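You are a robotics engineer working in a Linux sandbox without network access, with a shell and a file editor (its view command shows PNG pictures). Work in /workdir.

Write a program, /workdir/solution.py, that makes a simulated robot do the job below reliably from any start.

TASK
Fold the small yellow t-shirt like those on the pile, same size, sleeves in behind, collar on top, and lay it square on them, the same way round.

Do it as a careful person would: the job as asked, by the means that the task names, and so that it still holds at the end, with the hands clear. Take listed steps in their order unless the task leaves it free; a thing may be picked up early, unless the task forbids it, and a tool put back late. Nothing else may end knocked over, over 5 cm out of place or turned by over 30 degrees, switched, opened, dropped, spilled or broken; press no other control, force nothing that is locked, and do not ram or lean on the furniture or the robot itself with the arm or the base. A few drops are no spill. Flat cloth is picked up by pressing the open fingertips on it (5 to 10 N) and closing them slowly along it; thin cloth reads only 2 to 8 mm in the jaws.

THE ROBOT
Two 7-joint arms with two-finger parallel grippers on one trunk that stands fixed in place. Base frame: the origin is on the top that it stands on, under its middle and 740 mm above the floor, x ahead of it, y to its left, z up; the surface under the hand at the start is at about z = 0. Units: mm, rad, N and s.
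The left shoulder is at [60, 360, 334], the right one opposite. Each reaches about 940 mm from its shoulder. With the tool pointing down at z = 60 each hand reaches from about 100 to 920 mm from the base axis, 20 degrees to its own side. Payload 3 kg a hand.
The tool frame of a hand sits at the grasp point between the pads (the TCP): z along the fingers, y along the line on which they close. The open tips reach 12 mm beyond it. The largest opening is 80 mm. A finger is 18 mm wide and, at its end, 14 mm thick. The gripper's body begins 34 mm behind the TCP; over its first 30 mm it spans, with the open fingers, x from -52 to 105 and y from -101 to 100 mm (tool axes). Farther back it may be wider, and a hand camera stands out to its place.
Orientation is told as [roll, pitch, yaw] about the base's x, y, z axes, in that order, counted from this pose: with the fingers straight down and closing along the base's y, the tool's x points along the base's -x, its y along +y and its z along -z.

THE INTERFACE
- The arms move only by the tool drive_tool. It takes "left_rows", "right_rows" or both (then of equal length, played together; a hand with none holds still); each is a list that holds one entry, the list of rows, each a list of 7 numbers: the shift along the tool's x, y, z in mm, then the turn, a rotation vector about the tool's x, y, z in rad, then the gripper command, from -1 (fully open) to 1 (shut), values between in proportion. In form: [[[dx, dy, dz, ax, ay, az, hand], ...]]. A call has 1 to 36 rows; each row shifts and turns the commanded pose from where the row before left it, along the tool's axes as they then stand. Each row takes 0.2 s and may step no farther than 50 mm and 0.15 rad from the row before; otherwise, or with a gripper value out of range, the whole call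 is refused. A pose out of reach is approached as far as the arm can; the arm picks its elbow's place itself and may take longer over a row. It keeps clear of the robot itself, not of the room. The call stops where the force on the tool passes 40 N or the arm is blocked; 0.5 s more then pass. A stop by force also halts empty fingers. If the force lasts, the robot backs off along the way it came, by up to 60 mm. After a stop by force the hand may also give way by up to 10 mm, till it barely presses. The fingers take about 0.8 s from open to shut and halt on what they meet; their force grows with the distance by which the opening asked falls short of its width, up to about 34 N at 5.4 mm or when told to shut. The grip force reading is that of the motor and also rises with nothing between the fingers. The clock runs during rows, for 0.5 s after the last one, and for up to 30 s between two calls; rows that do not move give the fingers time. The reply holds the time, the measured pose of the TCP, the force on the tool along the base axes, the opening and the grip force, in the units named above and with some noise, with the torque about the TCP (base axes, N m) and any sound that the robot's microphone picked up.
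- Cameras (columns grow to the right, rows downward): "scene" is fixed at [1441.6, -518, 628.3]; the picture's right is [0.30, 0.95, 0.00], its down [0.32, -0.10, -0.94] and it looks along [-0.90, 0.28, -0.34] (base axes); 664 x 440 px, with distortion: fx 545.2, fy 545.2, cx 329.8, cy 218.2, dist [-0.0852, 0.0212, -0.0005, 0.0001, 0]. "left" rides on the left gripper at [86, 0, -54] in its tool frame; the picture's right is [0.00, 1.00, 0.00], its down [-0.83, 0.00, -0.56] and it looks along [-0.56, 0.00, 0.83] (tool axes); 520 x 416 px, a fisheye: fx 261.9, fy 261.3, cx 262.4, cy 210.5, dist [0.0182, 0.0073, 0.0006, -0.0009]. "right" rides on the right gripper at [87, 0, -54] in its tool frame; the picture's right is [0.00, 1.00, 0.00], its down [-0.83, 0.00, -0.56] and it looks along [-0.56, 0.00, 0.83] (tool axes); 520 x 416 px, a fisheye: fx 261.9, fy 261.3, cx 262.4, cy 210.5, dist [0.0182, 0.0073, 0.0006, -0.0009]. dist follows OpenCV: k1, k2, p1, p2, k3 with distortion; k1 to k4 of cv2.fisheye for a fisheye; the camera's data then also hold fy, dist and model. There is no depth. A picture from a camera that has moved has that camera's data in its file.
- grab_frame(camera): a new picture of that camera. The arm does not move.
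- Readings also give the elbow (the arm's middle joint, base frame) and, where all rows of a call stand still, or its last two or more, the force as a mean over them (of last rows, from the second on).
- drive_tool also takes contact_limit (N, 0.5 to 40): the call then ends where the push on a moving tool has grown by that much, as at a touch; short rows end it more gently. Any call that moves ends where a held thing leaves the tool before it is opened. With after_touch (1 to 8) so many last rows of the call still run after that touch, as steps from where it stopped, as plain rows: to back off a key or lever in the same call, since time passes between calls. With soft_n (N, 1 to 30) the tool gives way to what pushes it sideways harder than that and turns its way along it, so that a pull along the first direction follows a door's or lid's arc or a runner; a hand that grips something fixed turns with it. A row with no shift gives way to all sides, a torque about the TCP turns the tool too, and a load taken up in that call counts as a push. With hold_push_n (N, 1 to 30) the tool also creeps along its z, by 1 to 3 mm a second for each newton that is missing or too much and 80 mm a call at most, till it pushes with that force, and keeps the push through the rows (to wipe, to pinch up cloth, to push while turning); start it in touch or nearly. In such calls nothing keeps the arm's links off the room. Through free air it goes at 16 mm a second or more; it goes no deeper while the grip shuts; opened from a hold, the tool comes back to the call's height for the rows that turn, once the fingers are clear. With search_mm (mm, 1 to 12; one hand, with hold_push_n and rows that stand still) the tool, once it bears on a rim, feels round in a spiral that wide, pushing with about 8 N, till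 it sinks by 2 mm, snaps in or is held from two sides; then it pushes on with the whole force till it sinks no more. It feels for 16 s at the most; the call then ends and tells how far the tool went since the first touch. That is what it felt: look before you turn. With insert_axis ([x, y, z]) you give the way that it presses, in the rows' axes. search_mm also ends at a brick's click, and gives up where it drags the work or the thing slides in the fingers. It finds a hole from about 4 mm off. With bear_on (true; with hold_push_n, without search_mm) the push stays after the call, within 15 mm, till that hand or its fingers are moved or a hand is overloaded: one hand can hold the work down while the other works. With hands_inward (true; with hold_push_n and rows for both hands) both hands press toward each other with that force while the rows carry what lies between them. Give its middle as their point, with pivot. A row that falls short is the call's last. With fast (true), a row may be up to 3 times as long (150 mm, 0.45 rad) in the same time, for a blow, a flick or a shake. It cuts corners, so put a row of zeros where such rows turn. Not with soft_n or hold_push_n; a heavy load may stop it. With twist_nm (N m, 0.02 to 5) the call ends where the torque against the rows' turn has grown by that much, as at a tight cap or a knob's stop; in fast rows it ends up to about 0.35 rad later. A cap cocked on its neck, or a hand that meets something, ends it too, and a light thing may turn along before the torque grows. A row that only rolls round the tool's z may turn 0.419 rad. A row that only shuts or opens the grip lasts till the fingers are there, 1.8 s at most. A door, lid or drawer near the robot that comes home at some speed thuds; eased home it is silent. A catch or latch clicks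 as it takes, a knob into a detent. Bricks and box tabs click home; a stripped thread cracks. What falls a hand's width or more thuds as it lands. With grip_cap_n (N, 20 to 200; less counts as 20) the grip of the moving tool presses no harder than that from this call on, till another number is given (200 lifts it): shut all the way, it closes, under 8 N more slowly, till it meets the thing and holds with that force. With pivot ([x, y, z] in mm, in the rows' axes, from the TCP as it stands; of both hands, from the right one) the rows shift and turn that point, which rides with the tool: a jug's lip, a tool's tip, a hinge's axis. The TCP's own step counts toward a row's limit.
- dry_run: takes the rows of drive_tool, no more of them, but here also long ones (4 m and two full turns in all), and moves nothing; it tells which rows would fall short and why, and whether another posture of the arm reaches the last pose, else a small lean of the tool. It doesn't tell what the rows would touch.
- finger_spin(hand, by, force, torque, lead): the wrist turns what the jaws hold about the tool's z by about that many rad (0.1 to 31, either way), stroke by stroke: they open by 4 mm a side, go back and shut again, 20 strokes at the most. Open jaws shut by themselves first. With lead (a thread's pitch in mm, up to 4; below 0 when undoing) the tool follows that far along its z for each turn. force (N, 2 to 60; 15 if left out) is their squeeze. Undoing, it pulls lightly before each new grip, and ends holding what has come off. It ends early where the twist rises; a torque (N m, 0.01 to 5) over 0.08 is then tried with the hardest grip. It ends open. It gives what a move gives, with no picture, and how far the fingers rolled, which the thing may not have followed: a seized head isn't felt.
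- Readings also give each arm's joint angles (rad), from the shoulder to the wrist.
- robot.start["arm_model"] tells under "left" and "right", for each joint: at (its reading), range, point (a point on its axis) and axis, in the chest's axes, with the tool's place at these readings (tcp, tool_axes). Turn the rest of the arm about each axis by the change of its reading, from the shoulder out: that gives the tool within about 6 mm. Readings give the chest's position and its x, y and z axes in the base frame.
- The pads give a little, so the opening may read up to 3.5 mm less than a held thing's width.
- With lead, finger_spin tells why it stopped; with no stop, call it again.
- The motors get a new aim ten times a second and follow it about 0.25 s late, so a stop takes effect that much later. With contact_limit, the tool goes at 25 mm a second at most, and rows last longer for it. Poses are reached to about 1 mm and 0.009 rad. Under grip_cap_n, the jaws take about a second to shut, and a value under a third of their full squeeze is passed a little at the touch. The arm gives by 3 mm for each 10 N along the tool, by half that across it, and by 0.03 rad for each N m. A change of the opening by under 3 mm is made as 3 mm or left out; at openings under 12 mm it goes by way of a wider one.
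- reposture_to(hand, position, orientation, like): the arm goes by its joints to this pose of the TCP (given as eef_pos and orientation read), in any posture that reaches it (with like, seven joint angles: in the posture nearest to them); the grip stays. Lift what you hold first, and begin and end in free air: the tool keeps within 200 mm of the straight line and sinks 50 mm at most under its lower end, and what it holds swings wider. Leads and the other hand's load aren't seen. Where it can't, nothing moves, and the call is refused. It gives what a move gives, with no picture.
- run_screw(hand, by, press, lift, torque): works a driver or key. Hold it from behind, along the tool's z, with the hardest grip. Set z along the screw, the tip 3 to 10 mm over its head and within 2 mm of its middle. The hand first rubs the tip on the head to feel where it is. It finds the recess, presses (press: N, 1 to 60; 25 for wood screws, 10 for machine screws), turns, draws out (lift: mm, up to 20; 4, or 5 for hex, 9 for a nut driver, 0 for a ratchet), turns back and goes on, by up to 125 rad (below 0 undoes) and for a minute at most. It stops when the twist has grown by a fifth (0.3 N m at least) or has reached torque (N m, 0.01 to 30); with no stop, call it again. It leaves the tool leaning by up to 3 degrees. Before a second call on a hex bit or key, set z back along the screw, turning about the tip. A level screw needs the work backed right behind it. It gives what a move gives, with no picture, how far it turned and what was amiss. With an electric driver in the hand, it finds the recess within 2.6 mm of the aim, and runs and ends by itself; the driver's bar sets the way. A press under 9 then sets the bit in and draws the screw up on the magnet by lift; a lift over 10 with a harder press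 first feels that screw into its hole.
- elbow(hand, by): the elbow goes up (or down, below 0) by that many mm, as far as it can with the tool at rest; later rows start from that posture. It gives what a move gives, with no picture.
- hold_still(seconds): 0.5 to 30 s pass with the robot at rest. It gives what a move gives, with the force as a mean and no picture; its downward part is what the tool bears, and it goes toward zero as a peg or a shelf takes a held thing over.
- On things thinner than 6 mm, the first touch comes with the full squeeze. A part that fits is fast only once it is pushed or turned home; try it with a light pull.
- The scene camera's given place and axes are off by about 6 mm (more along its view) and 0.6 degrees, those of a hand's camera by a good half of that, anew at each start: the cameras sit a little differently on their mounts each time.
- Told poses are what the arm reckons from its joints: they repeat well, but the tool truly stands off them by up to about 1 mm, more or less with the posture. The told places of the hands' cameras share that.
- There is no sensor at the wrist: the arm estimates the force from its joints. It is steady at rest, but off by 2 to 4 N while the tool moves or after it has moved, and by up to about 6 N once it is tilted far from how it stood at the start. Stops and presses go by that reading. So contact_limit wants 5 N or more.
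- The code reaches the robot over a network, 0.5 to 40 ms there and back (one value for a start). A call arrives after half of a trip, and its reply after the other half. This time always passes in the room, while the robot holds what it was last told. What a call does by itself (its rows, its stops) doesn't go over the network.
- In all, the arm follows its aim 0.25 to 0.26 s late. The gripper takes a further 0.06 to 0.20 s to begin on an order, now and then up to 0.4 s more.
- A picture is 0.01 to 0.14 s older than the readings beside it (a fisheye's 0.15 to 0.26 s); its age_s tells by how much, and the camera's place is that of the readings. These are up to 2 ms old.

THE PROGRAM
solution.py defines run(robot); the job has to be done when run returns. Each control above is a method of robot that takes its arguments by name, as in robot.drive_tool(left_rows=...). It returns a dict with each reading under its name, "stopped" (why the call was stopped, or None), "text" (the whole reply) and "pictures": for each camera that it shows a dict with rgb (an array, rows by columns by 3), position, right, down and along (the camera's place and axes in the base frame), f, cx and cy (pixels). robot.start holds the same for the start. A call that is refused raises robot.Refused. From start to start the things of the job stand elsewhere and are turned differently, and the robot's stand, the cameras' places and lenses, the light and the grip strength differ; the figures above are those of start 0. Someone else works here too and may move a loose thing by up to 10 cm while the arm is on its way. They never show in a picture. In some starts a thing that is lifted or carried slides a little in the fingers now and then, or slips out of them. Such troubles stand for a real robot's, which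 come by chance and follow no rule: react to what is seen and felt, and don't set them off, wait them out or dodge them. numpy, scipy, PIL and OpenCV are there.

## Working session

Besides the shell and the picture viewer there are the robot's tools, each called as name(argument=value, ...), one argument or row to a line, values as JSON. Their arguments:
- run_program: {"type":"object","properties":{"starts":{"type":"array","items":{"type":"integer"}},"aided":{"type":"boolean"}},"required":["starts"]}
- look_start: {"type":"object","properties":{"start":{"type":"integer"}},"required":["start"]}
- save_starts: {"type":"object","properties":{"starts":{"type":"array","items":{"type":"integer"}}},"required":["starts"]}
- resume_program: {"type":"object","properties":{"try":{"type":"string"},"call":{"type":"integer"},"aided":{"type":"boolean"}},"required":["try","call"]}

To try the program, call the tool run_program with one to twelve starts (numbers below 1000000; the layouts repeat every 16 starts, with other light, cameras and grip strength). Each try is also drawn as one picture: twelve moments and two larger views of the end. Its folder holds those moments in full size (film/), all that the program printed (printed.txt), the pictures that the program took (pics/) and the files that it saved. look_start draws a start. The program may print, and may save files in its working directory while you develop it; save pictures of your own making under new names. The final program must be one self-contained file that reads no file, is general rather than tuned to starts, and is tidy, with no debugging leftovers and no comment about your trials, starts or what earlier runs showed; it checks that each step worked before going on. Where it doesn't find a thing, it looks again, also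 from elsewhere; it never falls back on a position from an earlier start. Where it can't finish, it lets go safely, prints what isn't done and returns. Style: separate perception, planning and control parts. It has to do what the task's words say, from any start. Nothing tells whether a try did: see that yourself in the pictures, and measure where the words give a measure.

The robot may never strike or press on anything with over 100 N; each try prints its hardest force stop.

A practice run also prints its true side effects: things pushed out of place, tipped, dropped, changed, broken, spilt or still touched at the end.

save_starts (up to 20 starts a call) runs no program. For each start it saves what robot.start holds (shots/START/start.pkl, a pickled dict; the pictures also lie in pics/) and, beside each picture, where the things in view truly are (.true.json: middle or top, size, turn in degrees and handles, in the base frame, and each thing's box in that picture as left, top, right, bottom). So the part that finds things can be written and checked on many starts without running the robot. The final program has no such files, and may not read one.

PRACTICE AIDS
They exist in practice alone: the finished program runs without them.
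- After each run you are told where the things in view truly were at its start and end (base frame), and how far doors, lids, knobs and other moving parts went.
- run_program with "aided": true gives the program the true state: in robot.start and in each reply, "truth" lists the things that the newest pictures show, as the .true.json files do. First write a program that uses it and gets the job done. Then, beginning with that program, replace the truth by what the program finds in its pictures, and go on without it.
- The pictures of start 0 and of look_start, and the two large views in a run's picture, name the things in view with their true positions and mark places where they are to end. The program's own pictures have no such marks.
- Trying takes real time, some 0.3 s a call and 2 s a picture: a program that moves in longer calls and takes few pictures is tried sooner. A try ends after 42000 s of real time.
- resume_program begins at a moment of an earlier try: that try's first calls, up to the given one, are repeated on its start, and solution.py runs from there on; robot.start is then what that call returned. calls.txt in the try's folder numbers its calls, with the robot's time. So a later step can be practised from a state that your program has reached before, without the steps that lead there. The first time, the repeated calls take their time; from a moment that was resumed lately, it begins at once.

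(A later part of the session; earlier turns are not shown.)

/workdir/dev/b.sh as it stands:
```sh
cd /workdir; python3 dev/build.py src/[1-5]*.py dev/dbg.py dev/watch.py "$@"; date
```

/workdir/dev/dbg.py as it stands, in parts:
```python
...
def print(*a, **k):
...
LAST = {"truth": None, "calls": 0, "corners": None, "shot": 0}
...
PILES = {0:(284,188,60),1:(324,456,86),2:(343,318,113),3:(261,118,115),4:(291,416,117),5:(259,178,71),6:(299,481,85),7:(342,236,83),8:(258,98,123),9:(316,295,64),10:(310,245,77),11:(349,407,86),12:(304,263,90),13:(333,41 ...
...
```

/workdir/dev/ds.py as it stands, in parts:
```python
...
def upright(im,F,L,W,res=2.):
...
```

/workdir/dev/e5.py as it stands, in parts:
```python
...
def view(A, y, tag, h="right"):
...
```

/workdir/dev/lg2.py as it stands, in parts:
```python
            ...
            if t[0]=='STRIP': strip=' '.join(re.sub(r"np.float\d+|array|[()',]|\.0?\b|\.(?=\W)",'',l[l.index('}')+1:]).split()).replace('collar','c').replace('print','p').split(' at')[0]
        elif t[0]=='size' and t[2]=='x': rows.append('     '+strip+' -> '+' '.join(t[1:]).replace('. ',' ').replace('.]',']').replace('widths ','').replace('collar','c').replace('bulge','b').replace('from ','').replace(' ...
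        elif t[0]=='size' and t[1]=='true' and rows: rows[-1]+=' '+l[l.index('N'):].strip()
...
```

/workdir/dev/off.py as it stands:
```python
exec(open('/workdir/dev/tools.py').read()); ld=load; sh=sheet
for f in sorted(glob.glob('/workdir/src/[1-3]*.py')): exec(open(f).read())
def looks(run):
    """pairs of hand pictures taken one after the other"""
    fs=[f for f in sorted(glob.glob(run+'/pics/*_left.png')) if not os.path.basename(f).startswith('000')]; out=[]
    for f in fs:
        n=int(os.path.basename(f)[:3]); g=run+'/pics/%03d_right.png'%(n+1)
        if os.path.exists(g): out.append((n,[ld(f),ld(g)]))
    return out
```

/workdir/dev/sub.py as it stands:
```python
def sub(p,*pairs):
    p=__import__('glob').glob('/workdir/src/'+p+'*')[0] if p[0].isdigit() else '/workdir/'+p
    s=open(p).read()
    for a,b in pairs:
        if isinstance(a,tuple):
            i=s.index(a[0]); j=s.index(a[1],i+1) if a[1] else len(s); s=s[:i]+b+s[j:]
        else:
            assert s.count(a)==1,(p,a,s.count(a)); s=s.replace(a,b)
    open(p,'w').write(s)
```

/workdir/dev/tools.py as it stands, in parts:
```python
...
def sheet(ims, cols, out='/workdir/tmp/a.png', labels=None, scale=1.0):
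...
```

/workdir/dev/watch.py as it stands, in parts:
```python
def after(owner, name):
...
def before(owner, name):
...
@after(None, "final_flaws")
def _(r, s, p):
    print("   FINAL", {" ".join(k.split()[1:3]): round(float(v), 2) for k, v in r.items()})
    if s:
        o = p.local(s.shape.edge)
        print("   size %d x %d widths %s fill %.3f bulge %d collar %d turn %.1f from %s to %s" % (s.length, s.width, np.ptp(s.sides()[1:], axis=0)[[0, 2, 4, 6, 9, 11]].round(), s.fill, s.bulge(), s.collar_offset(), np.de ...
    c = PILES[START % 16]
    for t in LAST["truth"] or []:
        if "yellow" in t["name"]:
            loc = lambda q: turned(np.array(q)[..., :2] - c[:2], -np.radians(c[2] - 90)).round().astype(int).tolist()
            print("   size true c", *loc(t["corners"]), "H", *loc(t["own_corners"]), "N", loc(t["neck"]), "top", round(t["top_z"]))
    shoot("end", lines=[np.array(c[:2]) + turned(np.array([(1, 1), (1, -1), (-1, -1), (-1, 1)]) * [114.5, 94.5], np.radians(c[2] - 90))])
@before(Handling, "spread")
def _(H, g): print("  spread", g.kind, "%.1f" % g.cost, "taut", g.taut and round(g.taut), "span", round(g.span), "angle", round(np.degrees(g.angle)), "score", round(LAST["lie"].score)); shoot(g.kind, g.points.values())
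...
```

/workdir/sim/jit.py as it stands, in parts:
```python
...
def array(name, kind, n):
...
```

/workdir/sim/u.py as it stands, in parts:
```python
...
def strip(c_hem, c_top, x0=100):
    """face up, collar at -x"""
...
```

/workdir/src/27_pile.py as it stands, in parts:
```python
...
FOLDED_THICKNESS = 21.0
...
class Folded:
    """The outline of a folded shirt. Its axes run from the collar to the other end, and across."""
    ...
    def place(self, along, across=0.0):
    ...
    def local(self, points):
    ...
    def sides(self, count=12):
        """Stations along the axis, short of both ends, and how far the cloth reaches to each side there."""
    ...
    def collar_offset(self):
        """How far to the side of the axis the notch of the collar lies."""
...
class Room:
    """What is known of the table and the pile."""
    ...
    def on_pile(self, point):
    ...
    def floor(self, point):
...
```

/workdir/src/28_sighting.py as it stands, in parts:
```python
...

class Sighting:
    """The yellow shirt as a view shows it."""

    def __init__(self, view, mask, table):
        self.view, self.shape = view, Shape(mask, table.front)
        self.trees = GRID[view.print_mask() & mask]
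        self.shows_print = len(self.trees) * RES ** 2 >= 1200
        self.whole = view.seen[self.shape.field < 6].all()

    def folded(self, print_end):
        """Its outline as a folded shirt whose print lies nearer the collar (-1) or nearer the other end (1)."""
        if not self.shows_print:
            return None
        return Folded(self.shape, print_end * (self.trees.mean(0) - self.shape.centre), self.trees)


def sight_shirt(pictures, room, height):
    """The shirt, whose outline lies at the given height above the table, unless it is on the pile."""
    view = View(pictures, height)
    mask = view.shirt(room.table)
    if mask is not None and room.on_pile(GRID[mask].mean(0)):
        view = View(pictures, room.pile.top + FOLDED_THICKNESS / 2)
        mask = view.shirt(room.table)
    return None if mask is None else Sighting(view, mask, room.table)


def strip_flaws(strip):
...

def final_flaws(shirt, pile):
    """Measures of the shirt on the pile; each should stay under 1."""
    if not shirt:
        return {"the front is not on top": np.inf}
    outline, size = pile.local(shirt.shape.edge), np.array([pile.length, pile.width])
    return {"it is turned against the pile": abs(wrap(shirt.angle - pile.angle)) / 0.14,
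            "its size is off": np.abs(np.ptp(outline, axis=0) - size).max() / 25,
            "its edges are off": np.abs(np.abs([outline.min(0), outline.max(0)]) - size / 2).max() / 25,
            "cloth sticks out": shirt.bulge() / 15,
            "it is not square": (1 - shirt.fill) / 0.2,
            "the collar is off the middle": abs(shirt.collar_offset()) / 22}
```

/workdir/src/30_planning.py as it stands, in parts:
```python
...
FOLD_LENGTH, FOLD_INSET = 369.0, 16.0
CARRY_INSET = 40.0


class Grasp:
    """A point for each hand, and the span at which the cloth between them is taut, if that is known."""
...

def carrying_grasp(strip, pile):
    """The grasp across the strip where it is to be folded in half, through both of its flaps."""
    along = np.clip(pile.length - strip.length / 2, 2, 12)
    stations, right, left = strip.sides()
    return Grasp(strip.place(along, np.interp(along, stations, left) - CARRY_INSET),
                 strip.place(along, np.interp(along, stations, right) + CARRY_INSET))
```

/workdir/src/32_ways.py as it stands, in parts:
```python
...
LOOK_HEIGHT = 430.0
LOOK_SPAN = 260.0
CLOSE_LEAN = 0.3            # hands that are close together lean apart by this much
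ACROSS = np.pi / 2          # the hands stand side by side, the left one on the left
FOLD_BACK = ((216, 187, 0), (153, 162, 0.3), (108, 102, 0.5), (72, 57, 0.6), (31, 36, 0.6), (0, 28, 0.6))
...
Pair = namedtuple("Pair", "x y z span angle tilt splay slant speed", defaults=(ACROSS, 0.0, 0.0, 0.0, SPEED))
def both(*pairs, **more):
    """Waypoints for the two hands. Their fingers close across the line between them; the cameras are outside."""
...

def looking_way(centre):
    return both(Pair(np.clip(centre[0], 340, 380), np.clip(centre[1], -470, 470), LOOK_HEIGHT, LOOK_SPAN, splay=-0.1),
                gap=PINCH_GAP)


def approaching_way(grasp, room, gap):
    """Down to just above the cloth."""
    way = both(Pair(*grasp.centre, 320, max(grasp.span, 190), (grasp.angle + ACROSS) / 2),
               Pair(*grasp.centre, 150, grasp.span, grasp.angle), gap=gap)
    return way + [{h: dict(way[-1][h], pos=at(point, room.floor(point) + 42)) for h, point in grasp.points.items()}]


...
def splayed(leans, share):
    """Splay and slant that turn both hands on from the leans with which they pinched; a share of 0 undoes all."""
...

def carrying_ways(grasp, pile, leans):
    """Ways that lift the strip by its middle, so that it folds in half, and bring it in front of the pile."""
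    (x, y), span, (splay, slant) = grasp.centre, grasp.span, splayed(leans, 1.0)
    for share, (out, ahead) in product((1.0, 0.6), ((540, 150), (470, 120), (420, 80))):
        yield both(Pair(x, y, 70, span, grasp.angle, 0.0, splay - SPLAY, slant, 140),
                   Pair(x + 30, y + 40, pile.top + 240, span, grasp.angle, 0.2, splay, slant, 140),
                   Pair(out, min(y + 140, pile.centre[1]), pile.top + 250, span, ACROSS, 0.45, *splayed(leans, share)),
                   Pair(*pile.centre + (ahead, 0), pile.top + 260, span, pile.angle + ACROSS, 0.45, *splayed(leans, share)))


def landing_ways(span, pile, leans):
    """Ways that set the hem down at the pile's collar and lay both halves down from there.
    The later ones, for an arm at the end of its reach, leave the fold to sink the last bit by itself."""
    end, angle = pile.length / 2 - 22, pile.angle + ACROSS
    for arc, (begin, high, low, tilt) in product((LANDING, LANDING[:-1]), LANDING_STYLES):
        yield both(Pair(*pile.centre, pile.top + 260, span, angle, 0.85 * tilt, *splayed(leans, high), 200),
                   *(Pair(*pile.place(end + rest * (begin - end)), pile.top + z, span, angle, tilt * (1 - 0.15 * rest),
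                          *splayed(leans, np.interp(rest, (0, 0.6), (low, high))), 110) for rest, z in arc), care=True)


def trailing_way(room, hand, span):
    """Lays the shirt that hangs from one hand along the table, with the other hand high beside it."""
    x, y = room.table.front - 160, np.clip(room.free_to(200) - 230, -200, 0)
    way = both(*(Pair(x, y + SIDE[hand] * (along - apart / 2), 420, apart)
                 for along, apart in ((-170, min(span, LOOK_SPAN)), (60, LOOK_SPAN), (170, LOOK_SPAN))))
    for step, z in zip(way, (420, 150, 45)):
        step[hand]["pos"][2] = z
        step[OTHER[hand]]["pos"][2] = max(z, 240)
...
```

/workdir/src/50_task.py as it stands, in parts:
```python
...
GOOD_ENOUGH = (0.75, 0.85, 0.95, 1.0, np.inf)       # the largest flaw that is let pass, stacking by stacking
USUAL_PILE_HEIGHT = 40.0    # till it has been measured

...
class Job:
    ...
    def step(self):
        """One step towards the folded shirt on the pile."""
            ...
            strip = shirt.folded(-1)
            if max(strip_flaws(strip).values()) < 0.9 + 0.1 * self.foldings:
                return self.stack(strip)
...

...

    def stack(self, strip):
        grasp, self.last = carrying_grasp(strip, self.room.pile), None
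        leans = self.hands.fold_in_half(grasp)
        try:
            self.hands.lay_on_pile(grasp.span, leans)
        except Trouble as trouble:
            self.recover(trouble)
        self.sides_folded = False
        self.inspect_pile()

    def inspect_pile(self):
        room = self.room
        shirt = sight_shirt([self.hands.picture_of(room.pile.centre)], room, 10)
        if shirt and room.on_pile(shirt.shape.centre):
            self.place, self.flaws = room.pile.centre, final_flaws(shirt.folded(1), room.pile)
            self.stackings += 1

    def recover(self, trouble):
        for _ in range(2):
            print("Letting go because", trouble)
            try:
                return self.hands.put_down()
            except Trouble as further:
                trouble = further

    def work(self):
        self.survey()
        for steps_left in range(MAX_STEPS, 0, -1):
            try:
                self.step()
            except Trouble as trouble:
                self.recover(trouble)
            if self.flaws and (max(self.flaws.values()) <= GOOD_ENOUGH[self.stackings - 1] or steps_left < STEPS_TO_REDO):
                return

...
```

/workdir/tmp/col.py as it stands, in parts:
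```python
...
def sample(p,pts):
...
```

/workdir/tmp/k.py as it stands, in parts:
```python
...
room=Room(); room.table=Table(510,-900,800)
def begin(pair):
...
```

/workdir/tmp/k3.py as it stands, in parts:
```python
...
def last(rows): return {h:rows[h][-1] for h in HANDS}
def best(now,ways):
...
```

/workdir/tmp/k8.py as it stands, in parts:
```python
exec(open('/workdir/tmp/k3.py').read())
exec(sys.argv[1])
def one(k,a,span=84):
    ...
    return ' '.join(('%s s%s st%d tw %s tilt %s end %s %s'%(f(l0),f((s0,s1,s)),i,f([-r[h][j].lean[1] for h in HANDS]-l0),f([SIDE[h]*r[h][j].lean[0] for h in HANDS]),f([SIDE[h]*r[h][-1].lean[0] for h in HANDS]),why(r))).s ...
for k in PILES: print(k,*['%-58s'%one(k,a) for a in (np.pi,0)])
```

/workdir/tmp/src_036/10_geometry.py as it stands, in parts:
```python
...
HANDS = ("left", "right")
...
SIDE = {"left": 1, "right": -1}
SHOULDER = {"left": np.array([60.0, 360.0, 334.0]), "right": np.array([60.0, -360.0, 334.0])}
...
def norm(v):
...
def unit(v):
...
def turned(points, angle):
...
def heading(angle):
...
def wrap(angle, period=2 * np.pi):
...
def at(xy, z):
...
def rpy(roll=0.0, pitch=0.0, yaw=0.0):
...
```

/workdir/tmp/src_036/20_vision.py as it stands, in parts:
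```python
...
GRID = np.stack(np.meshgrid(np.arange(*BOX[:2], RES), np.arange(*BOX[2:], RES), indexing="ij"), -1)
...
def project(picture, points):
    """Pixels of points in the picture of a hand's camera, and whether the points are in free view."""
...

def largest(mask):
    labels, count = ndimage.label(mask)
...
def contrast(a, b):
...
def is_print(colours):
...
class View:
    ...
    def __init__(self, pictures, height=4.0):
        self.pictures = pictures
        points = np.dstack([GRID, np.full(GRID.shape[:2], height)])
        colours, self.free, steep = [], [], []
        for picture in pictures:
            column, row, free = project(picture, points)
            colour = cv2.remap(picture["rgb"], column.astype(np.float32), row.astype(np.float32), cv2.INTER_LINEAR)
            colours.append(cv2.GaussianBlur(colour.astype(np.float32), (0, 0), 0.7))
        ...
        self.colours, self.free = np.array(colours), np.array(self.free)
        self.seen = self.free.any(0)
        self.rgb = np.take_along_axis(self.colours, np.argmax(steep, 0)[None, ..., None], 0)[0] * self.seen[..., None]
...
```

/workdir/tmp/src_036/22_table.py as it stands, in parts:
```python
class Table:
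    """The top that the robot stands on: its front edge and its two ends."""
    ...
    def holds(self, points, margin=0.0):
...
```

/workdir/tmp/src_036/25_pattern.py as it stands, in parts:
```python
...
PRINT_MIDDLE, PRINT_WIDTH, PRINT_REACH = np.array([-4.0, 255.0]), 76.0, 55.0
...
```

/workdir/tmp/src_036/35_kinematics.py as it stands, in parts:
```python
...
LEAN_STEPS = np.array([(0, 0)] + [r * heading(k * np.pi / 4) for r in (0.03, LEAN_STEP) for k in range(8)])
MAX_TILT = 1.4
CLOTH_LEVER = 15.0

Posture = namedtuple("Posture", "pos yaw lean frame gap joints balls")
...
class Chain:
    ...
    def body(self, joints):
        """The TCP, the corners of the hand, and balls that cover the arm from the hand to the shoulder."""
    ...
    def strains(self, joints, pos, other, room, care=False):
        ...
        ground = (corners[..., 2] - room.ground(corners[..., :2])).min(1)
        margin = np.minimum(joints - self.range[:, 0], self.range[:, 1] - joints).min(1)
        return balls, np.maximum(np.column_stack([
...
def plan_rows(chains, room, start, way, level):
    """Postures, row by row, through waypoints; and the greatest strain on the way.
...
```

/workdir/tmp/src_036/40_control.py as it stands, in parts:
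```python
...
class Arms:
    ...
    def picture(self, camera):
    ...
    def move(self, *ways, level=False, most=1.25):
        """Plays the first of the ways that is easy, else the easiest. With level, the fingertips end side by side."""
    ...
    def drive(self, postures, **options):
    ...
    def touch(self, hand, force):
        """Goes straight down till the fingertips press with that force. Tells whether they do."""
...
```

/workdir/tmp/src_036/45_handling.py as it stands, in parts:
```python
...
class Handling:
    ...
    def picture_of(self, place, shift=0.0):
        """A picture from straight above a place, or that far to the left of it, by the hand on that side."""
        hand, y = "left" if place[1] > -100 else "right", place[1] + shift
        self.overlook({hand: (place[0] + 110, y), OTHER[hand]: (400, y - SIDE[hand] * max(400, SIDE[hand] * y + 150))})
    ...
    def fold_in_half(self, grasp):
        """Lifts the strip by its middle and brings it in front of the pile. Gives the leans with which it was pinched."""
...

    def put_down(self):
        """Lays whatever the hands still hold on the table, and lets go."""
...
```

```bash
cd /workdir && for d in 039_start52 040_start50; do grep "size [0-9t]" runs/$d/log.txt | cut -c1-170; grep "size pat" runs/$d/log.txt | sed 's/.*l: //' | tr '\n' ' '; echo; done; cat > tmp/h.py <<'EOF'
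exec(open('/workdir/dev/ds.py').read())
def heights(pics,P):
    g=np.stack(np.meshgrid(np.arange(-130,130,2.),np.arange(-116,116,2.),indexing='ij'),-1); xy=P.centre+turned(g,P.angle); Z=np.arange(36,112,3.); C=[]
    B=lambda a,s:cv2.GaussianBlur(a,(0,0),s)
    for z in Z:
        L=[]
        for p in pics:
            c,r,f=project(p,np.dstack([xy,np.full(xy.shape[:2],z)])); a=np.log(cv2.remap(p['rgb'].astype(np.float32)[...,:2].sum(2),c.astype(np.float32),r.astype(np.float32),cv2.INTER_LINEAR)+1)
            a=B(a,.8)-B(a,2.5); L.append(a/np.sqrt(B(a*a,3)+1e-5))
        C.append(B((L[0]-L[1])**2,4.5))
    H=Z[np.argmin(C,0)]; c,r,f=project(pics[2],np.dstack([xy,np.full(xy.shape[:2],62)]))
    return H,cv2.remap(pics[2]['rgb'],c.astype(np.float32),r.astype(np.float32),cv2.INTER_LINEAR)
ims=[]
for d in sys.argv[1:]:
    d='/workdir/runs/'+d; c=PILES[int(d.split('start')[1])%16]
    class P: centre,angle=np.array(c[:2],float),np.radians(c[2]-90)
    L=sorted(glob.glob(d+'/pics/*_left.png'),key=key)[-9:]
    for k in (0,3,6):
        H,im=heights([ld(f) for f in L[k:k+3]],P); ims+=[im,cv2.applyColorMap(np.clip((H-42)*4.25,0,255).astype(np.uint8),cv2.COLORMAP_JET)[...,::-1]]
sheet(ims,6,scale=2)
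EOF
python3 tmp/h.py 039_start52 040_start50
```

```text
   size 223 x 180 widths [177. 181. 178. 174. 160. 155.] fill 0.873 bulge 3 collar 11 turn 1.4 from [-102.  -87.] to [123.  93.]
   size true c [-75, -86] [111, -69] [110, 86] [-96, 81] H [-73, -3] [-59, 8] [-39, -11] [-33, 53] N [-84, 17] top 90
   size 221 x 184 widths [182. 186. 181. 177. 168. 160.] fill 0.894 bulge 4 collar 11 turn 1.4 from [-101.  -90.] to [121.  96.]
   size true c [-76, -88] [110, -71] [112, 88] [-94, 87] H [-77, -7] [-61, 10] [-40, -12] [-32, 53] N [-90, 18] top 76
   size 222 x 183 widths [181. 184. 181. 177. 168. 164.] fill 0.908 bulge 3 collar 11 turn 0.8 from [-101.  -89.] to [122.  95.]
   size true c [-77, -88] [113, -72] [115, 86] [-93, 87] H [-77, -7] [-61, 10] [-40, -12] [-32, 53] N [-90, 18] top 74
[251, 344, 62] F[1.0, 0.8, 3.9] w34.7 [208, 425, 72] F[0.1, 0.5, 5.2] w34.7 [244, 442, 68] F[-0.2, -0.2, 6.5] w34.7 [284, 362, 68] F[0.4, 0.4, 5.5] w34.7 [320, 381, 68] F[1.3, 1.6, 3.7] w34.7 [279, 461, 69] F[0.8, 1.5, 5.3] w34.7 [396, 413, 64] F[1.8, 0.0, 2.8] w34.7 [351, 503, 65] F[1.4, 0.2, 3.3] w34.7 
   size 218 x 174 widths [169. 171. 171. 172. 167. 169.] fill 0.926 bulge 2 collar -2 turn 1.2 from [-100.  -98.] to [118.  77.]
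   size true c [-85, -81] [106, -91] [102, 84] [-81, 79] H [-62, -33] [-50, -5] [-17, -10] [-25, 56] N [-85, -12] top 97
   size 219 x 184 widths [181. 183. 180. 179. 171. 173.] fill 0.906 bulge 3 collar -1 turn -1.5 from [-105.  -99.] to [115.  86.]
   size true c [-88, -89] [100, -94] [102, 84] [-84, 87] H [-69, -37] [-56, -1] [-15, -12] [-27, 57] N [-92, -7] top 79
   size 225 x 184 widths [182. 184. 180. 178. 171. 172.] fill 0.896 bulge 4 collar -4 turn -1.6 from [-104.  -97.] to [120.  88.]
   size true c [-87, -89] [104, -96] [104, 83] [-82, 87] H [-69, -37] [-55, -1] [-15, -12] [-25, 56] N [-92, -7] top 79
[296, 248, 60] F[1.8, -0.5, 2.6] w34.6 [262, 332, 61] F[2.6, -2.2, 4.8] w34.8 [298, 347, 70] F[1.8, -1.3, 5.3] w34.8 [333, 265, 66] F[2.2, -1.5, 2.7] w34.6 [369, 281, 66] F[-0.9, -0.2, 4.2] w34.6 [335, 363, 67] F[2.2, -0.3, 2.9] w34.8 [448, 308, 63] F[1.2, 1.3, 2.6] w34.6 [408, 400, 64] F[2.1, -0.4, 2.7] w34.8 
```

View /workdir/tmp/a.png

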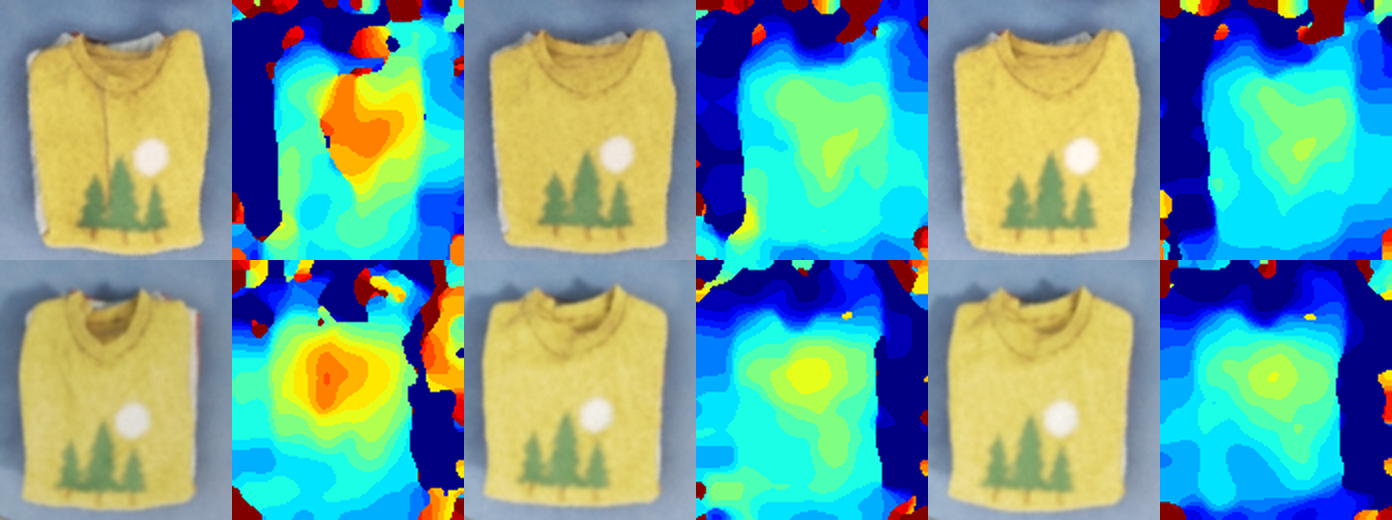

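```bash
cd /workdir && cat tmp/k2.py | head -20; cat > tmp/k9.py <<'EOF'
exec(open('/workdir/tmp/k3.py').read())
rng=np.random.default_rng(0)
c=PILES[11]; p=room.pile; p.centre=np.array(c[:2],float); p.angle=np.radians(c[2]-90); room.table=Table(512,-900,800)
def aw(grasp,slant,z=150):
    way = both(Pair(*grasp.centre, 320, max(grasp.span, 190), (grasp.angle + ACROSS) / 2), Pair(*grasp.centre, z, grasp.span, grasp.angle,slant=slant), gap=56)
    return way + [{h: dict(way[-1][h], pos=at(point, 42)) for h, point in grasp.points.items()}]
for a in (np.pi,0):
  for x,y in ((385,-22),(388,-49),(340,-30),(400,-30),(390,-120),(390,-235)):
    o=[]
    for span in (77,90):
      for da in (-.02,.03):
        m=np.array([x,y],float); g=Grasp(m+span/2*heading(a+da),m-span/2*heading(a+da)); t=[]
        for sl in (0,.25,-.25):
            rows,s=plan_rows(ch,room,begin(Pair(380,y,430,260,splay=-.1)),aw(g,sl),True); now=last(rows)
            t.append('%.1f(%d,%d)'%(s,*[round(-10*now[h].lean[1]) for h in HANDS]))
        o.append(' '.join(t))
    print(round(a),x,y,' | '.join(o))
EOF
python3 tmp/k9.py
```

```text
__name__='x'; exec(open('/workdir/tmp/k.py').read())
class P: top=42; length=222; width=183; centre=np.array([349.,407]); angle=0.
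P.local=Folded.local; P.distance=Folded.distance; P.place=Folded.place; room.pile=P()
def why(rows):
    S=np.array([[ch[h].strains(p.joints[None],p.pos,o,room)[1][0] for p,o in zip(rows[h],rows[OTHER[h]])] for h in HANDS]); j,i,k=np.unravel_index(S.argmax(),S.shape)
    return "%s-%s@%d/%d"%("lr"[j],"gap trunk ground limit stretch wall miss q3 q5 q6".split()[k],i,len(S[0]))
if sys.argv[0].endswith('k2.py'):
  for span in (100,75,55,40):
    for y in (-30,-240):
      for a in (0,np.pi):
        c=np.array([400.,y]); g=Grasp(c+span/2*heading(a),c-span/2*heading(a)); way=approaching_way(g,room,70)
        way.append({h: dict(point,pos=point["pos"]-[0,0,18]) for h,point in way[-1].items()})
        rows,s=plan_rows(ch,room,begin(Pair(380,y,430,260)),way,True); print(span,y,round(a,1),'%.2f'%s,why(rows),[rows[h][-1].lean.round(2) for h in HANDS])
3 385 -22 1.5(2,7) 0.9(2,7) 1.2(2,7) | 0.7(2,7) 0.8(2,6) 1.5(2,7) | 0.7(2,7) 0.7(2,7) 0.8(2,7) | 0.7(2,7) 0.7(2,7) 0.7(2,7)
3 388 -49 0.5(2,7) 0.6(2,7) 0.8(3,7) | 0.6(2,7) 0.6(2,7) 1.2(3,7) | 0.3(2,8) 0.5(2,7) 0.8(3,7) | 0.3(2,7) 0.4(2,7) 0.6(2,7)
3 340 -30 1.7(1,6) 1.2(1,6) 1.5(1,6) | 1.1(1,6) 1.6(1,7) 1.6(1,6) | 1.0(1,6) 1.5(1,6) 1.5(2,6) | 1.6(1,6) 1.0(1,6) 1.5(2,6)
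3 400 -30 0.4(2,8) 0.4(2,8) 0.4(2,8) | 0.4(2,8) 0.5(2,8) 0.6(2,8) | 0.2(2,8) 0.3(2,8) 0.2(2,9) | 0.3(2,8) 0.3(2,9) 0.2(2,9)
3 390 -120 0.2(3,7) 0.3(3,7) 0.9(3,7) | 0.2(3,7) 0.4(3,7) 0.8(3,7) | 0.1(3,7) 0.2(3,7) 0.3(2,7) | 0.1(3,7) 0.4(3,7) 0.3(3,7)
3 390 -235 0.2(3,6) 0.1(5,4) 0.5(3,7) | 0.2(3,7) 0.1(5,5) 1.1(3,7) | 0.1(3,6) 0.1(5,4) 0.5(2,7) | 0.2(3,5) 0.1(5,4) 0.3(2,7)
0 385 -22 0.8(7,2) 0.8(7,2) 0.8(7,2) | 0.8(6,2) 1.3(7,2) 0.9(7,2) | 0.6(7,1) 0.6(7,1) 0.6(7,2) | 0.5(7,2) 0.6(7,2) 0.5(7,2)
0 388 -49 0.8(7,2) 0.8(7,2) 0.8(7,2) | 0.9(7,2) 0.8(7,2) 0.7(7,2) | 0.6(7,1) 0.5(8,2) 0.6(7,1) | 0.5(8,2) 0.8(7,2) 0.4(7,2)
0 340 -30 1.1(6,1) 1.2(6,1) 1.2(6,1) | 1.0(6,1) 1.8(6,1) 0.9(6,1) | 0.9(6,1) 1.7(6,1) 1.0(6,1) | 1.6(6,1) 0.9(6,1) 0.8(6,1)
0 400 -30 0.5(8,2) 0.7(8,2) 0.6(8,2) | 0.4(8,2) 0.4(8,2) 0.4(8,2) | 0.4(8,2) 0.3(9,2) 0.4(9,2) | 0.4(8,2) 0.3(8,2) 0.4(9,2)
0 390 -120 0.9(7,2) 0.6(7,2) 0.7(7,2) | 0.7(7,2) 0.7(7,2) 0.7(7,2) | 0.5(8,2) 0.4(8,1) 0.6(8,1) | 0.9(8,2) 0.8(8,1) 0.4(8,1)
0 390 -235 0.8(7,1) 0.8(7,1) 2.4(0,-4) | 0.7(7,1) 0.7(7,1) 2.4(-1,-4) | 0.8(7,1) 0.7(7,1) 2.4(-1,-5) | 0.6(7,1) 0.6(8,0) 2.4(-1,-5)
```

```bash
cd /workdir && sed -i 's/slant=slant)/)/; s/pos=at(point, 42))/pos=at(point, 42),speed=slant)/; s/for sl in (0,.25,-.25)/for sl in (240,110,55)/; s/(388,-49),//; s/(400,-30),(390,-120),/(325,-20),/; s/t.append(.*/t.append("%.1f"%s+why(rows)[:4]*int(s>.9))/' tmp/k9.py && python3 tmp/k9.py
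```

```text
3 385 -22 1.5r-gr 0.6 0.6 | 0.7 0.7 0.7 | 0.7 0.5 0.5 | 0.7 0.5 0.5
3 340 -30 1.7r-gr 1.0l-ga 0.9 | 1.1l-ga 1.0l-ga 1.0l-ga | 1.0r-gr 0.8 0.8 | 1.6r-gr 0.9 0.8
3 325 -20 1.0r-gr 1.0r-gr 1.0l-ga | 1.4r-gr 1.2l-ga 1.1l-ga | 1.3r-gr 0.8 0.8 | 1.1r-gr 0.9 0.9
3 390 -235 0.2 0.2 0.2 | 0.2 0.2 0.2 | 0.1 0.1 0.1 | 0.2 0.2 0.2
0 385 -22 0.8 0.8 0.9 | 0.8 0.7 0.7 | 0.6 0.7 0.6 | 0.5 0.5 0.5
0 340 -30 1.1l-ga 1.1l-ga 1.0l-ga | 1.0l-ga 1.0l-ga 1.0l-ga | 0.9l-ga 1.0l-ga 1.0l-ga | 1.6l-gr 1.0l-ga 0.9
0 325 -20 1.2l-ga 1.2l-ga 1.3l-ga | 1.0l-ga 1.1l-ga 1.0l-ga | 1.6l-gr 0.9 0.9l-ga | 1.5l-gr 0.9l-ga 0.8
0 390 -235 0.8 0.7 0.7 | 0.7 0.7 0.7 | 0.8 0.8 0.8 | 0.6 0.7 0.8
```

```bash
cd /workdir && cat > tmp/e.py <<'EOF'
exec(open('dev/sub.py').read())
sub('30',("CARRY_INSET = 40.0\n","CARRY_INSET, LEAST_SPAN = 40.0, 84.0\nEASY_REACH = 925.0          # from a shoulder\nPAT_PLACES = ((-70, -45), (-70, 45), (-30, 45), (-30, -45), (15, -45), (15, 45), (90, 48), (90, -48))\nFLAT_THICKNESS = 34.0       # a folded shirt that is no thicker needs no more patting\n"),
(("def carrying_grasp",None),'''def overreach(pile):
    """How much too far away the pile is for the right hand (above 0) or for the left one (below 0)."""
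    return sum(-SIDE[h] * np.clip(norm(at(pile.place(pile.length / 2, SIDE[h] * LEAST_SPAN / 2), pile.top) - SHOULDER[h])
                                  - EASY_REACH, 0, 26) for h in HANDS)


def carrying_grasp(strip, pile):
    """The grasp across the strip where it is to be folded in half, through both of its flaps.
    A hand that barely reaches the pile keeps nearer to its edge of the strip."""
    along, lack = np.clip(pile.length - strip.length / 2, 2, 12), 0.7 * overreach(pile)
    stations, *sides = strip.sides()
    right, left = (np.interp(along, stations, side) for side in sides)
    inset = min(CARRY_INSET, (left - right + abs(lack) - LEAST_SPAN) / 2)
    return Grasp(strip.place(along, left - inset - min(lack, 0)), strip.place(along, right + inset - max(lack, 0)))


def bumps(places, thickness, count=3):
    """The thickest places of the folded shirt, where they are too thick."""
    found = []
    while len(found) < count and thickness.max() > FLAT_THICKNESS:
        peak = places[np.argmax(thickness)]
        found.append(places[(thickness > thickness.max() - 4) & (norm(places - peak) < 40)].mean(0))
        thickness = thickness * (norm(places - found[-1]) > 45)
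    return found
'''))
sub('32',("pos=at(point, room.floor(point) + 42))","pos=at(point, room.floor(point) + 42), speed=100)"),
("    return way + [{h: dict(way[-1][h], pos=at(point, room.floor(point) + 42), speed=100) for h, point in grasp.points.items()}]","    return way + [{h: dict(way[-1][h], pos=at(point, room.floor(point) + 42), speed=100)\n                   for h, point in grasp.points.items()}]"),
("Pair(*pile.centre + (ahead, 0), pile.top + 260, span, pile.angle + ACROSS, 0.45, *splayed(leans, share)))","Pair(*landing_place(pile, 0) + (ahead, 0), pile.top + 260, span, pile.angle + ACROSS, 0.45,\n                        *splayed(leans, share)))"),
("both(Pair(*pile.centre, pile.top + 260","both(Pair(*landing_place(pile, 0), pile.top + 260"),
("*(Pair(*pile.place(end + rest * (begin - end)), pile.top + z, span, angle, tilt * (1 - 0.15 * rest),\n                          *splayed(leans, np.interp(rest, (0, 0.6), (low, high))), 110) for rest, z in arc), care=True)",
 "*(Pair(*landing_place(pile, end + rest * (begin - end)), pile.top + z, span, angle,\n                          tilt * (1 - 0.15 * rest), *splayed(leans, np.interp(rest, (0, 0.6), (low, high))), 110)\n                     for rest, z in arc), care=True)"),
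("def carrying_ways(",'''def landing_place(pile, along):
    """Where the middle between the hands passes over the pile."""
    return pile.place(along, -0.6 * overreach(pile))


def carrying_ways('''))
sub('35',("self.range[:, 1] - joints).min(1)","self.range[:, 1] - joints - ELBOW_RESERVE).min(1)"),("MAX_TILT = 1.4\n","MAX_TILT = 1.4\nELBOW_RESERVE = 0.06 * np.eye(7)[3]\n"))
EOF
python3 tmp/e.py; python3 - <<'EOF'
s=open('/workdir/tmp/k8.py').read()
s=s.replace("    g=Grasp(m+","    p.length=227; span=max(span+.7*overreach(p),84)\n    g=Grasp(m+").replace("for k in PILES: print(k,","for k in KS: print(k,").replace("exec(sys.argv[1])","KS=PILES; exec(sys.argv[1])").replace("for a in (np.pi,0)])","for a in (np.pi,0)],round(overreach(room.pile)))")
open('/workdir/tmp/k8.py','w').write(s)
EOF
python3 tmp/k8.py pass
```

```text
0 3,7 s1,1,4 st0 tw 4,0 tilt 8,7 end 6,4 r-q5@15/25          8,1 s9,7,4 st0 tw 4,4 tilt 9,7 end 6,6 r-q5@15/25          0
1 2,7 s4,4,7 st0 tw 4,2 tilt 6,10 end 7,5 r-q5@15/28         8,2 s5,4,5 st0 tw 4,3 tilt 6,10 end 7,3 r-trunk@9/26       0
2 2,8 s3,5,5 st0 tw 3,4 tilt 12,6 end 7,5 r-q5@11/28         8,2 s5,3,6 st0 tw 0,4 tilt 13,6 end 7,3 l-limit@12/34      0
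3 3,6 s1,1,8 st0 tw -2,4 tilt 14,6 end 7,6 l-ground@26/37    8,0 s7,7,8 st3 tw -5,4 tilt 13,3 end 6,3 l-limit@12/35     0
4 2,7 s4,4,5 st0 tw 3,4 tilt 11,7 end 7,1 l-limit@10/30      8,2 s5,8,5 st0 tw 2,4 tilt 12,9 end 7,-1 l-limit@5/30      0
5 3,6 s1,1,4 st0 tw 3,1 tilt 12,6 end 7,7 r-q5@16/27         7,1 s8,6,6 st0 tw 1,4 tilt 12,6 end 7,5 l-ground@23/31     0
6 1,8 s4,4,5 st1 tw 4,1 tilt 6,9 end 7,5 r-q5@13/25          8,1 s5,8,6 st0 tw 4,3 tilt 6,10 end 7,3 r-trunk@9/27       0
7 3,7 s2,5,3 st0 tw 4,2 tilt 9,7 end 7,6 r-q5@14/25          8,2 s4,3,5 st0 tw 3,4 tilt 10,6 end 7,7 l-limit@9/26       0
8 3,6 s2,2,7 st0 tw -2,4 tilt 14,6 end 8,6 l-limit@15/36     7,1 s9,7,8 st3 tw -6,3 tilt 11,3 end 8,3 l-limit@11/34     0
9 2,8 s4,4,6 st0 tw 4,0 tilt 7,11 end 7,6 r-q5@12/31         8,2 s5,1,5 st0 tw 4,3 tilt 6,10 end 7,7 r-q5@12/27         0
10 3,7 s2,4,4 st0 tw 4,1 tilt 9,7 end 7,6 r-q5@13/25          8,2 s5,2,4 st0 tw 3,4 tilt 11,7 end 7,7 l-limit@9/26       0
11 2,7 s4,4,4 st0 tw 4,3 tilt 6,8 end 7,6 r-q5@13/27          8,2 s5,4,4 st0 tw 4,4 tilt 6,8 end 7,5 l-gap@9/26          0
12 2,8 s3,4,5 st0 tw 3,2 tilt 12,7 end 7,6 r-q5@17/28         8,2 s4,3,6 st0 tw 1,4 tilt 12,6 end 7,6 l-ground@24/31     0
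13 2,7 s4,5,6 st0 tw 4,-1 tilt 6,9 end 7,6 r-q5@6/28          8,2 s5,4,5 st0 tw 4,3 tilt 6,9 end 7,7 l-gap@11/28         0
14 3,7 s2,4,4 st0 tw 3,2 tilt 11,7 end 7,6 r-q5@13/25         7,1 s5,4,5 st0 tw 2,4 tilt 12,6 end 7,7 l-limit@8/28       0
15 1,9 s4,5,7 st3 tw 4,-1 tilt 4,10 end 3,0 r-stretch@27/28   8,1 s4,4,7 st1 tw 4,5 tilt 7,11 end 7,-1 l-gap@14/34       26
```

```bash
cd /workdir && cat > tmp/e.py <<'EOF'
exec(open('dev/sub.py').read())
sub('20',("def largest(mask):",'''def sample(picture, points):
    """The colours that a picture shows at a grid of points, and whether the points are in free view."""
    column, row, free = project(picture, points)
    return cv2.remap(picture["rgb"].astype(np.float32), np.float32(column), np.float32(row), cv2.INTER_LINEAR), free


def blurred(image, cells):
    return cv2.GaussianBlur(np.float32(image), (0, 0), cells)


def shade(colours):
    return np.log(colours[..., 0] + colours[..., 1] + 1)


def largest(mask):'''),
(("        self.pictures = pictures\n","        self.seen ="),'''        points = np.dstack([GRID, np.full(GRID.shape[:2], height)])
        colours, free = zip(*(sample(picture, points) for picture in pictures))
        self.colours, self.free = np.array([blurred(colour, 0.7) for colour in colours]), np.array(free)
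        steep = self.free * [unit(picture["position"] - points)[..., 2] for picture in pictures]
'''))
sub('28',("def sight_shirt(",'''def relief(pictures, shape, floor):
    """Places inside an outline, each with the height over the floor at which pictures of it agree best."""
    window = ndimage.find_objects(np.int8(shape.field < 20))[0]
    places, heights, misfits = GRID[window], np.arange(0.0, 75.0, 2.0), []
    for height in heights:
        points = np.dstack([places, np.full(places.shape[:2], floor + height)])
        shades = [shade(sample(picture, points)[0]) for picture in pictures]
        grains = [blurred(image, 0.8) - blurred(image, 2.5) for image in shades]
        misfits.append(blurred(np.var([grain / np.sqrt(blurred(grain ** 2, 3) + 1e-5) for grain in grains], 0), 4.5))
    sure = (shape.field[window] < -8) & (np.min(misfits, 0) < 0.55 * np.median(misfits, 0))
    found = ndimage.grey_opening(heights[np.argmin(misfits, 0)] * sure, 5)
    return places.reshape(-1, 2), found.ravel()


def sight_shirt('''),
("        return Folded(self.shape, print_end * (self.trees.mean(0) - self.shape.centre), self.trees)\n",
'''        return Folded(self.shape, print_end * (self.trees.mean(0) - self.shape.centre), self.trees)

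    def creasing(self, folded):
        """How deep the shadows of creases are in the plain cloth, away from the collar and the print."""
        colours, places = self.view.rgb, folded.local(GRID)
        warmth = contrast(colours[..., 0], colours[..., 2]) * ~is_print(colours) * self.shape.mask
        plain = ndimage.binary_erosion(warmth > 0.8 * np.median(warmth[self.shape.mask]), iterations=2)
        fine, broad = (blurred(shade(colours) * plain, cells) / np.maximum(blurred(plain, cells), 1e-3) for cells in (1.2, 5))
        trees = folded.local(self.trees)
        trunks = (np.abs(places - [trees[:, 0].max() + 6, trees[:, 1].mean()]) < [16, PRINT_WIDTH / 2]).all(-1)
        collar = norm(places - [-folded.length / 2, folded.collar_offset()]) < COLLAR_REACH
        return np.percentile(np.append((broad - fine)[ndimage.binary_erosion(plain, iterations=2) & ~trunks & ~collar], 0), 98)
'''),
("class Sighting:","COLLAR_REACH = 74.0         # from the middle of the shirt's upper end\n\n\nclass Sighting:"),
(("def final_flaws","    outline, size"),'''def final_flaws(sighting, thickness, pile):
    """Measures of the shirt on the pile; each should stay under 1."""
    shirt = sighting.folded(1)
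    if not shirt:
        return {"the front is not on top": np.inf}
'''),
('''            "it is not square"''','''            "it is not flat": (thickness - FOLDED_THICKNESS) / 25,
            "it is creased": sighting.creasing(shirt) / 0.09,
            "it is not square"'''))
sub('32',("def trailing_way(",'''def patting_ways(hand, place, pile):
    """Ways of one hand to above a place on the pile, turned so that it keeps clear of the robot."""
    for turn in (0, 0.7, -0.7):
        yield [{hand: dict(pos=at(place, pile.top + PAT_HEIGHT), yaw=wrap(pile.angle, np.pi) + turn, gap=PAT_GAP)}]


def trailing_way('''),("LOOK_SPAN = 260.0\n","LOOK_SPAN = 260.0\nPAT_GAP, PAT_HEIGHT = 35.0, 76.0\n"),
("def looking_way(",'''def hand_for(place):
    return "left" if place[1] > -100 else "right"


def looking_way('''))
sub('45',('hand, y = "left" if place[1] > -100 else "right", place[1] + shift','hand, y = hand_for(place), place[1] + shift'),
("    def put_down(",'''    def pat(self, places):
        """Presses the shirt on the pile flat with the open fingertips of one hand."""
        arms, pile = self.arms, self.room.pile
        hand = hand_for(pile.centre)
        for place in places:
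            arms.move(*patting_ways(hand, place, pile), level=True)
            above = arms.aim[hand]
            arms.touch(hand, 8.0)
            arms.drive({hand: [above._replace(pos=pos) for pos in np.linspace(arms.pos(hand), above.pos, 4)[1:]]})

    def put_down('''))
sub('50',(("    def stack(","    def recover"),'''    def stack(self, strip):
        grasp, self.last = carrying_grasp(strip, self.room.pile), None
        self.holds.append("middle")
        leans = self.hands.fold_in_half(grasp)
        self.sides_folded = False
        self.attempt(self.hands.lay_on_pile, grasp.span, leans)
        self.finish()

    def finish(self):
        """Pats the shirt on the pile flat, all over and then where bumps are left, and measures its flaws."""
        room = self.room
        for pattings in range(MAX_PATTINGS + 1):
            pictures = [self.hands.picture_of(room.pile.centre, aside) for aside in (-130, 130, 0)]
            shirt = sight_shirt(pictures[2:], room, 10)
            if not (shirt and room.on_pile(shirt.shape.centre)):
                return
            places, thickness = relief(pictures, shirt.shape, room.pile.top)
            pats = bumps(places, thickness) if pattings else patting_places(shirt.shape, room.pile)
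            if not pats or pattings == MAX_PATTINGS:
                break
            self.attempt(self.hands.pat, pats)
        self.place, self.flaws = room.pile.centre, final_flaws(shirt, thickness.max(), room.pile)
        self.stackings += 1

    def attempt(self, action, *arguments):
        try:
            action(*arguments)
        except Trouble as trouble:
            self.recover(trouble)

'''),
("""            try:
                self.step()
            except Trouble as trouble:
                self.recover(trouble)
""","""            self.attempt(self.step)
"""),
("< 0.9 + 0.1 * self.foldings:","< 0.9 + 0.1 * self.foldings and self.holds.count(\"middle\") < 3:"),
("USUAL_PILE_HEIGHT =","MAX_PATTINGS = 3\nUSUAL_PILE_HEIGHT ="))
sub('30',("def bumps(",'''def patting_places(shape, pile):
    return list(shape.centre + turned(np.array(PAT_PLACES, float), pile.angle))


def bumps('''),("PAT_PLACES = ((-70, -45), (-70, 45), (-30, 45), (-30, -45), (15, -45), (15, 45), (90, 48), (90, -48))",
"PAT_PLACES = ((-70, -43), (-70, 43), (-35, 43), (-35, -43), (8, -43), (8, 43), (84, 45), (84, -45))    # along, across"))
sub('dev/watch.py',("def _(r, s, p):\n    print(\"   FINAL\", {\" \".join(k.split()[1:3]):","def _(r, s, th, p):\n    s = s.folded(1)\n    print(\"   FINAL\", {[w for w in k.split() if w not in 'it its is not the cloth'.split()][0]:"),
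("@before(Handling, \"spread\")",'''@after(None, "relief")
def _(r, pics, shape, floor):
    s = LAST["shirt"]; F = s.folded(1); p = LAST["arms"].room.pile
    print("   RELIEF %d/%s@%d,%d" % (r[1].max(), "".join(str(round(t["top_z"] - 42)) for t in LAST["truth"] or [] if "yellow" in t["name"]), *p.local(r[0][r[1].argmax()])), F and "w%d cr%d" % (F.width, 1000 * s.creasing(F)))
    np.savez_compressed("relief%d" % LAST["calls"], p=r[0], h=r[1])
@before(Handling, "spread")'''))
sub('dev/lg2.py',("        elif t[0]=='size' and t[2]=='x'","        elif t[0]=='RELIEF': o+='['+' '.join(t[1:])+']'\n        elif t[0]=='size' and t[2]=='x'"))
EOF
python3 tmp/e.py; cat > tmp/h2.py <<'EOF'
exec(open('/workdir/dev/ds.py').read())
import time
ims=[]
for d in sys.argv[1:]:
    d='/workdir/runs/'+d; k=int(d.split('start')[1])%16; c=PILES[k]; room=Room(); room.table=Table(512,-900,800)
    class P(Folded):
        def __init__(s): s.centre,s.angle,s.length,s.width,s.top=np.array(c[:2],float),np.radians(c[2]-90),229,189,42
    room.pile=P(); L=sorted(glob.glob(d+'/pics/*_left.png'),key=key)[-9:]
    for k in (0,3,6):
        pics=[ld(f) for f in L[k:k+3]]; s=sight_shirt(pics[2:],room,10); t=time.time(); p,h=relief(pics,s.shape,42)
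        print(h.max(),'%.2f'%((h>0).sum()/(s.shape.field<-8).sum()),[room.pile.local(b).round() for b in bumps(p,h)],round(time.time()-t,1),np.round(list(final_flaws(s,h.max(),room.pile).values()),2))
EOF
python3 tmp/h2.py 039_start52 040_start50; cat > tmp/k10.py <<'EOF'
exec(open('/workdir/tmp/k3.py').read())
for k,c in PILES.items():
    p=room.pile; p.centre=np.array(c[:2],float); p.angle=np.radians(c[2]-90); room.table=Table(512,-900,800); now={}
    for h,pos in (('left',at(p.centre+[110,0],440)),('right',at((400,c[1]-max(400,c[1]+150)),440))):
        f=rpy(0,.3,0); q=ch[h].upright(pos,f,0.); now[h]=Posture(pos,0.,np.array([0,.3]),f,30,q,ch[h].body(q[None])[2][0])
    o=[]
    for u in PAT_PLACES:
        b=None
        for i,w in enumerate(patting_ways('left',p.place(u[0]+6,u[1]),p)):
            rows,s=plan_rows(ch,room,now,w,True)
            if b is None or s<b[1]: b=rows,s,i
            if s<.9: break
        now['left']=b[0]['left'][-1]; o.append('%d:%.1f(%.1f)n%d'%(b[2],b[1],now['left'].lean[1],len(b[0]['left'])))
    print(k,*o)
EOF
python3 tmp/k10.py
```

```text
46.0 0.93 [array([-8.,  1.]), array([ 1., 46.]), array([41.,  6.])] 0.1 [0.17 0.34 0.51 0.21 1.   0.39 0.63 0.5 ]
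32.0 0.98 [] 0.1 [0.17 0.27 0.54 0.28 0.44 0.19 0.53 0.5 ]
32.0 0.99 [] 0.1 [0.1  0.24 0.55 0.22 0.44 0.19 0.46 0.5 ]
46.0 0.94 [array([-15., -19.]), array([-16.,  31.]), array([33., -1.])] 0.1 [0.15 0.54 0.68 0.17 1.   0.21 0.37 0.09]
36.0 1.00 [array([-15.,  -3.])] 0.1 [0.18 0.4  0.4  0.22 0.6  0.19 0.47 0.09]
34.0 0.97 [] 0.1 [0.2  0.22 0.43 0.33 0.52 0.17 0.52 0.18]
0 0:0.5(0.7)n10 0:0.1(0.8)n2 0:0.0(0.7)n1 0:0.2(0.6)n2 0:0.0(0.5)n1 0:0.1(0.5)n2 0:0.0(0.3)n2 0:0.0(0.1)n2
1 0:0.6(0.8)n11 0:0.1(0.7)n2 0:0.0(0.7)n1 0:0.1(0.7)n2 0:0.0(0.6)n1 0:0.0(0.5)n2 0:0.0(0.3)n2 0:0.0(0.2)n2
2 0:0.8(0.6)n11 0:0.4(0.9)n3 0:0.0(0.8)n1 0:0.1(0.6)n2 0:0.0(0.5)n1 0:0.1(0.5)n2 0:0.0(0.4)n2 0:0.0(0.2)n2
3 0:0.8(0.3)n8 1:0.5(1.7)n17 0:0.4(1.0)n8 0:0.0(0.9)n2 0:0.0(0.8)n1 0:0.3(0.8)n2 0:0.1(0.6)n2 0:0.0(0.4)n2
4 0:0.5(0.9)n10 0:0.3(1.1)n2 0:0.0(1.0)n1 0:0.2(0.8)n2 0:0.0(0.7)n1 0:0.1(0.7)n2 0:0.0(0.5)n2 0:0.0(0.3)n2
5 0:0.5(0.7)n11 0:0.3(0.9)n2 0:0.2(0.8)n1 0:0.1(0.7)n2 0:0.0(0.6)n1 0:0.0(0.6)n2 0:0.0(0.4)n2 0:0.0(0.2)n2
6 0:0.6(0.9)n13 0:0.2(0.8)n2 0:0.0(0.7)n1 0:0.1(0.8)n2 0:0.0(0.7)n1 0:0.0(0.6)n2 0:0.0(0.4)n2 0:0.1(0.3)n2
7 0:0.5(0.5)n9 0:0.3(0.7)n2 0:0.0(0.6)n1 0:0.1(0.5)n2 0:0.0(0.4)n1 0:0.0(0.4)n2 0:0.0(0.2)n2 0:0.0(0.0)n2
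8 0:0.4(0.1)n8 2:0.4(0.6)n7 0:0.2(1.1)n7 0:0.1(0.9)n2 0:0.1(0.8)n1 0:0.4(0.8)n2 0:0.1(0.7)n2 0:0.1(0.5)n2
9 0:0.6(0.9)n11 0:0.1(0.8)n2 0:0.0(0.8)n1 0:0.1(0.8)n2 0:0.0(0.7)n1 0:0.1(0.5)n2 0:0.0(0.3)n2 0:0.0(0.2)n2
10 0:0.5(0.7)n10 0:0.1(0.9)n2 0:0.1(0.8)n1 0:0.1(0.7)n2 0:0.1(0.6)n1 0:0.1(0.5)n2 0:0.0(0.3)n2 0:0.0(0.1)n2
11 0:0.5(0.8)n11 0:0.1(0.7)n2 0:0.0(0.6)n1 0:0.1(0.6)n2 0:0.0(0.5)n1 0:0.1(0.4)n2 0:0.0(0.2)n2 0:0.0(0.1)n2
12 0:0.6(0.8)n12 0:0.2(1.0)n2 0:0.0(0.9)n1 0:0.0(0.7)n2 0:0.0(0.6)n1 0:0.1(0.6)n2 0:0.0(0.4)n2 0:0.0(0.2)n2
13 0:0.6(0.9)n13 0:0.1(0.8)n2 0:0.0(0.7)n1 0:0.1(0.8)n2 0:0.0(0.7)n1 0:0.0(0.5)n2 0:0.0(0.4)n2 0:0.0(0.3)n2
14 0:0.5(0.6)n11 0:0.4(0.8)n2 0:0.1(0.7)n1 0:0.1(0.6)n2 0:0.0(0.5)n1 0:0.1(0.5)n2 0:0.0(0.3)n2 0:0.0(0.1)n2
15 0:0.6(1.0)n13 0:0.2(0.9)n2 0:0.0(0.8)n1 0:0.1(0.9)n2 0:0.0(0.8)n1 0:0.0(0.7)n2 0:0.0(0.5)n2 0:0.0(0.4)n2
```

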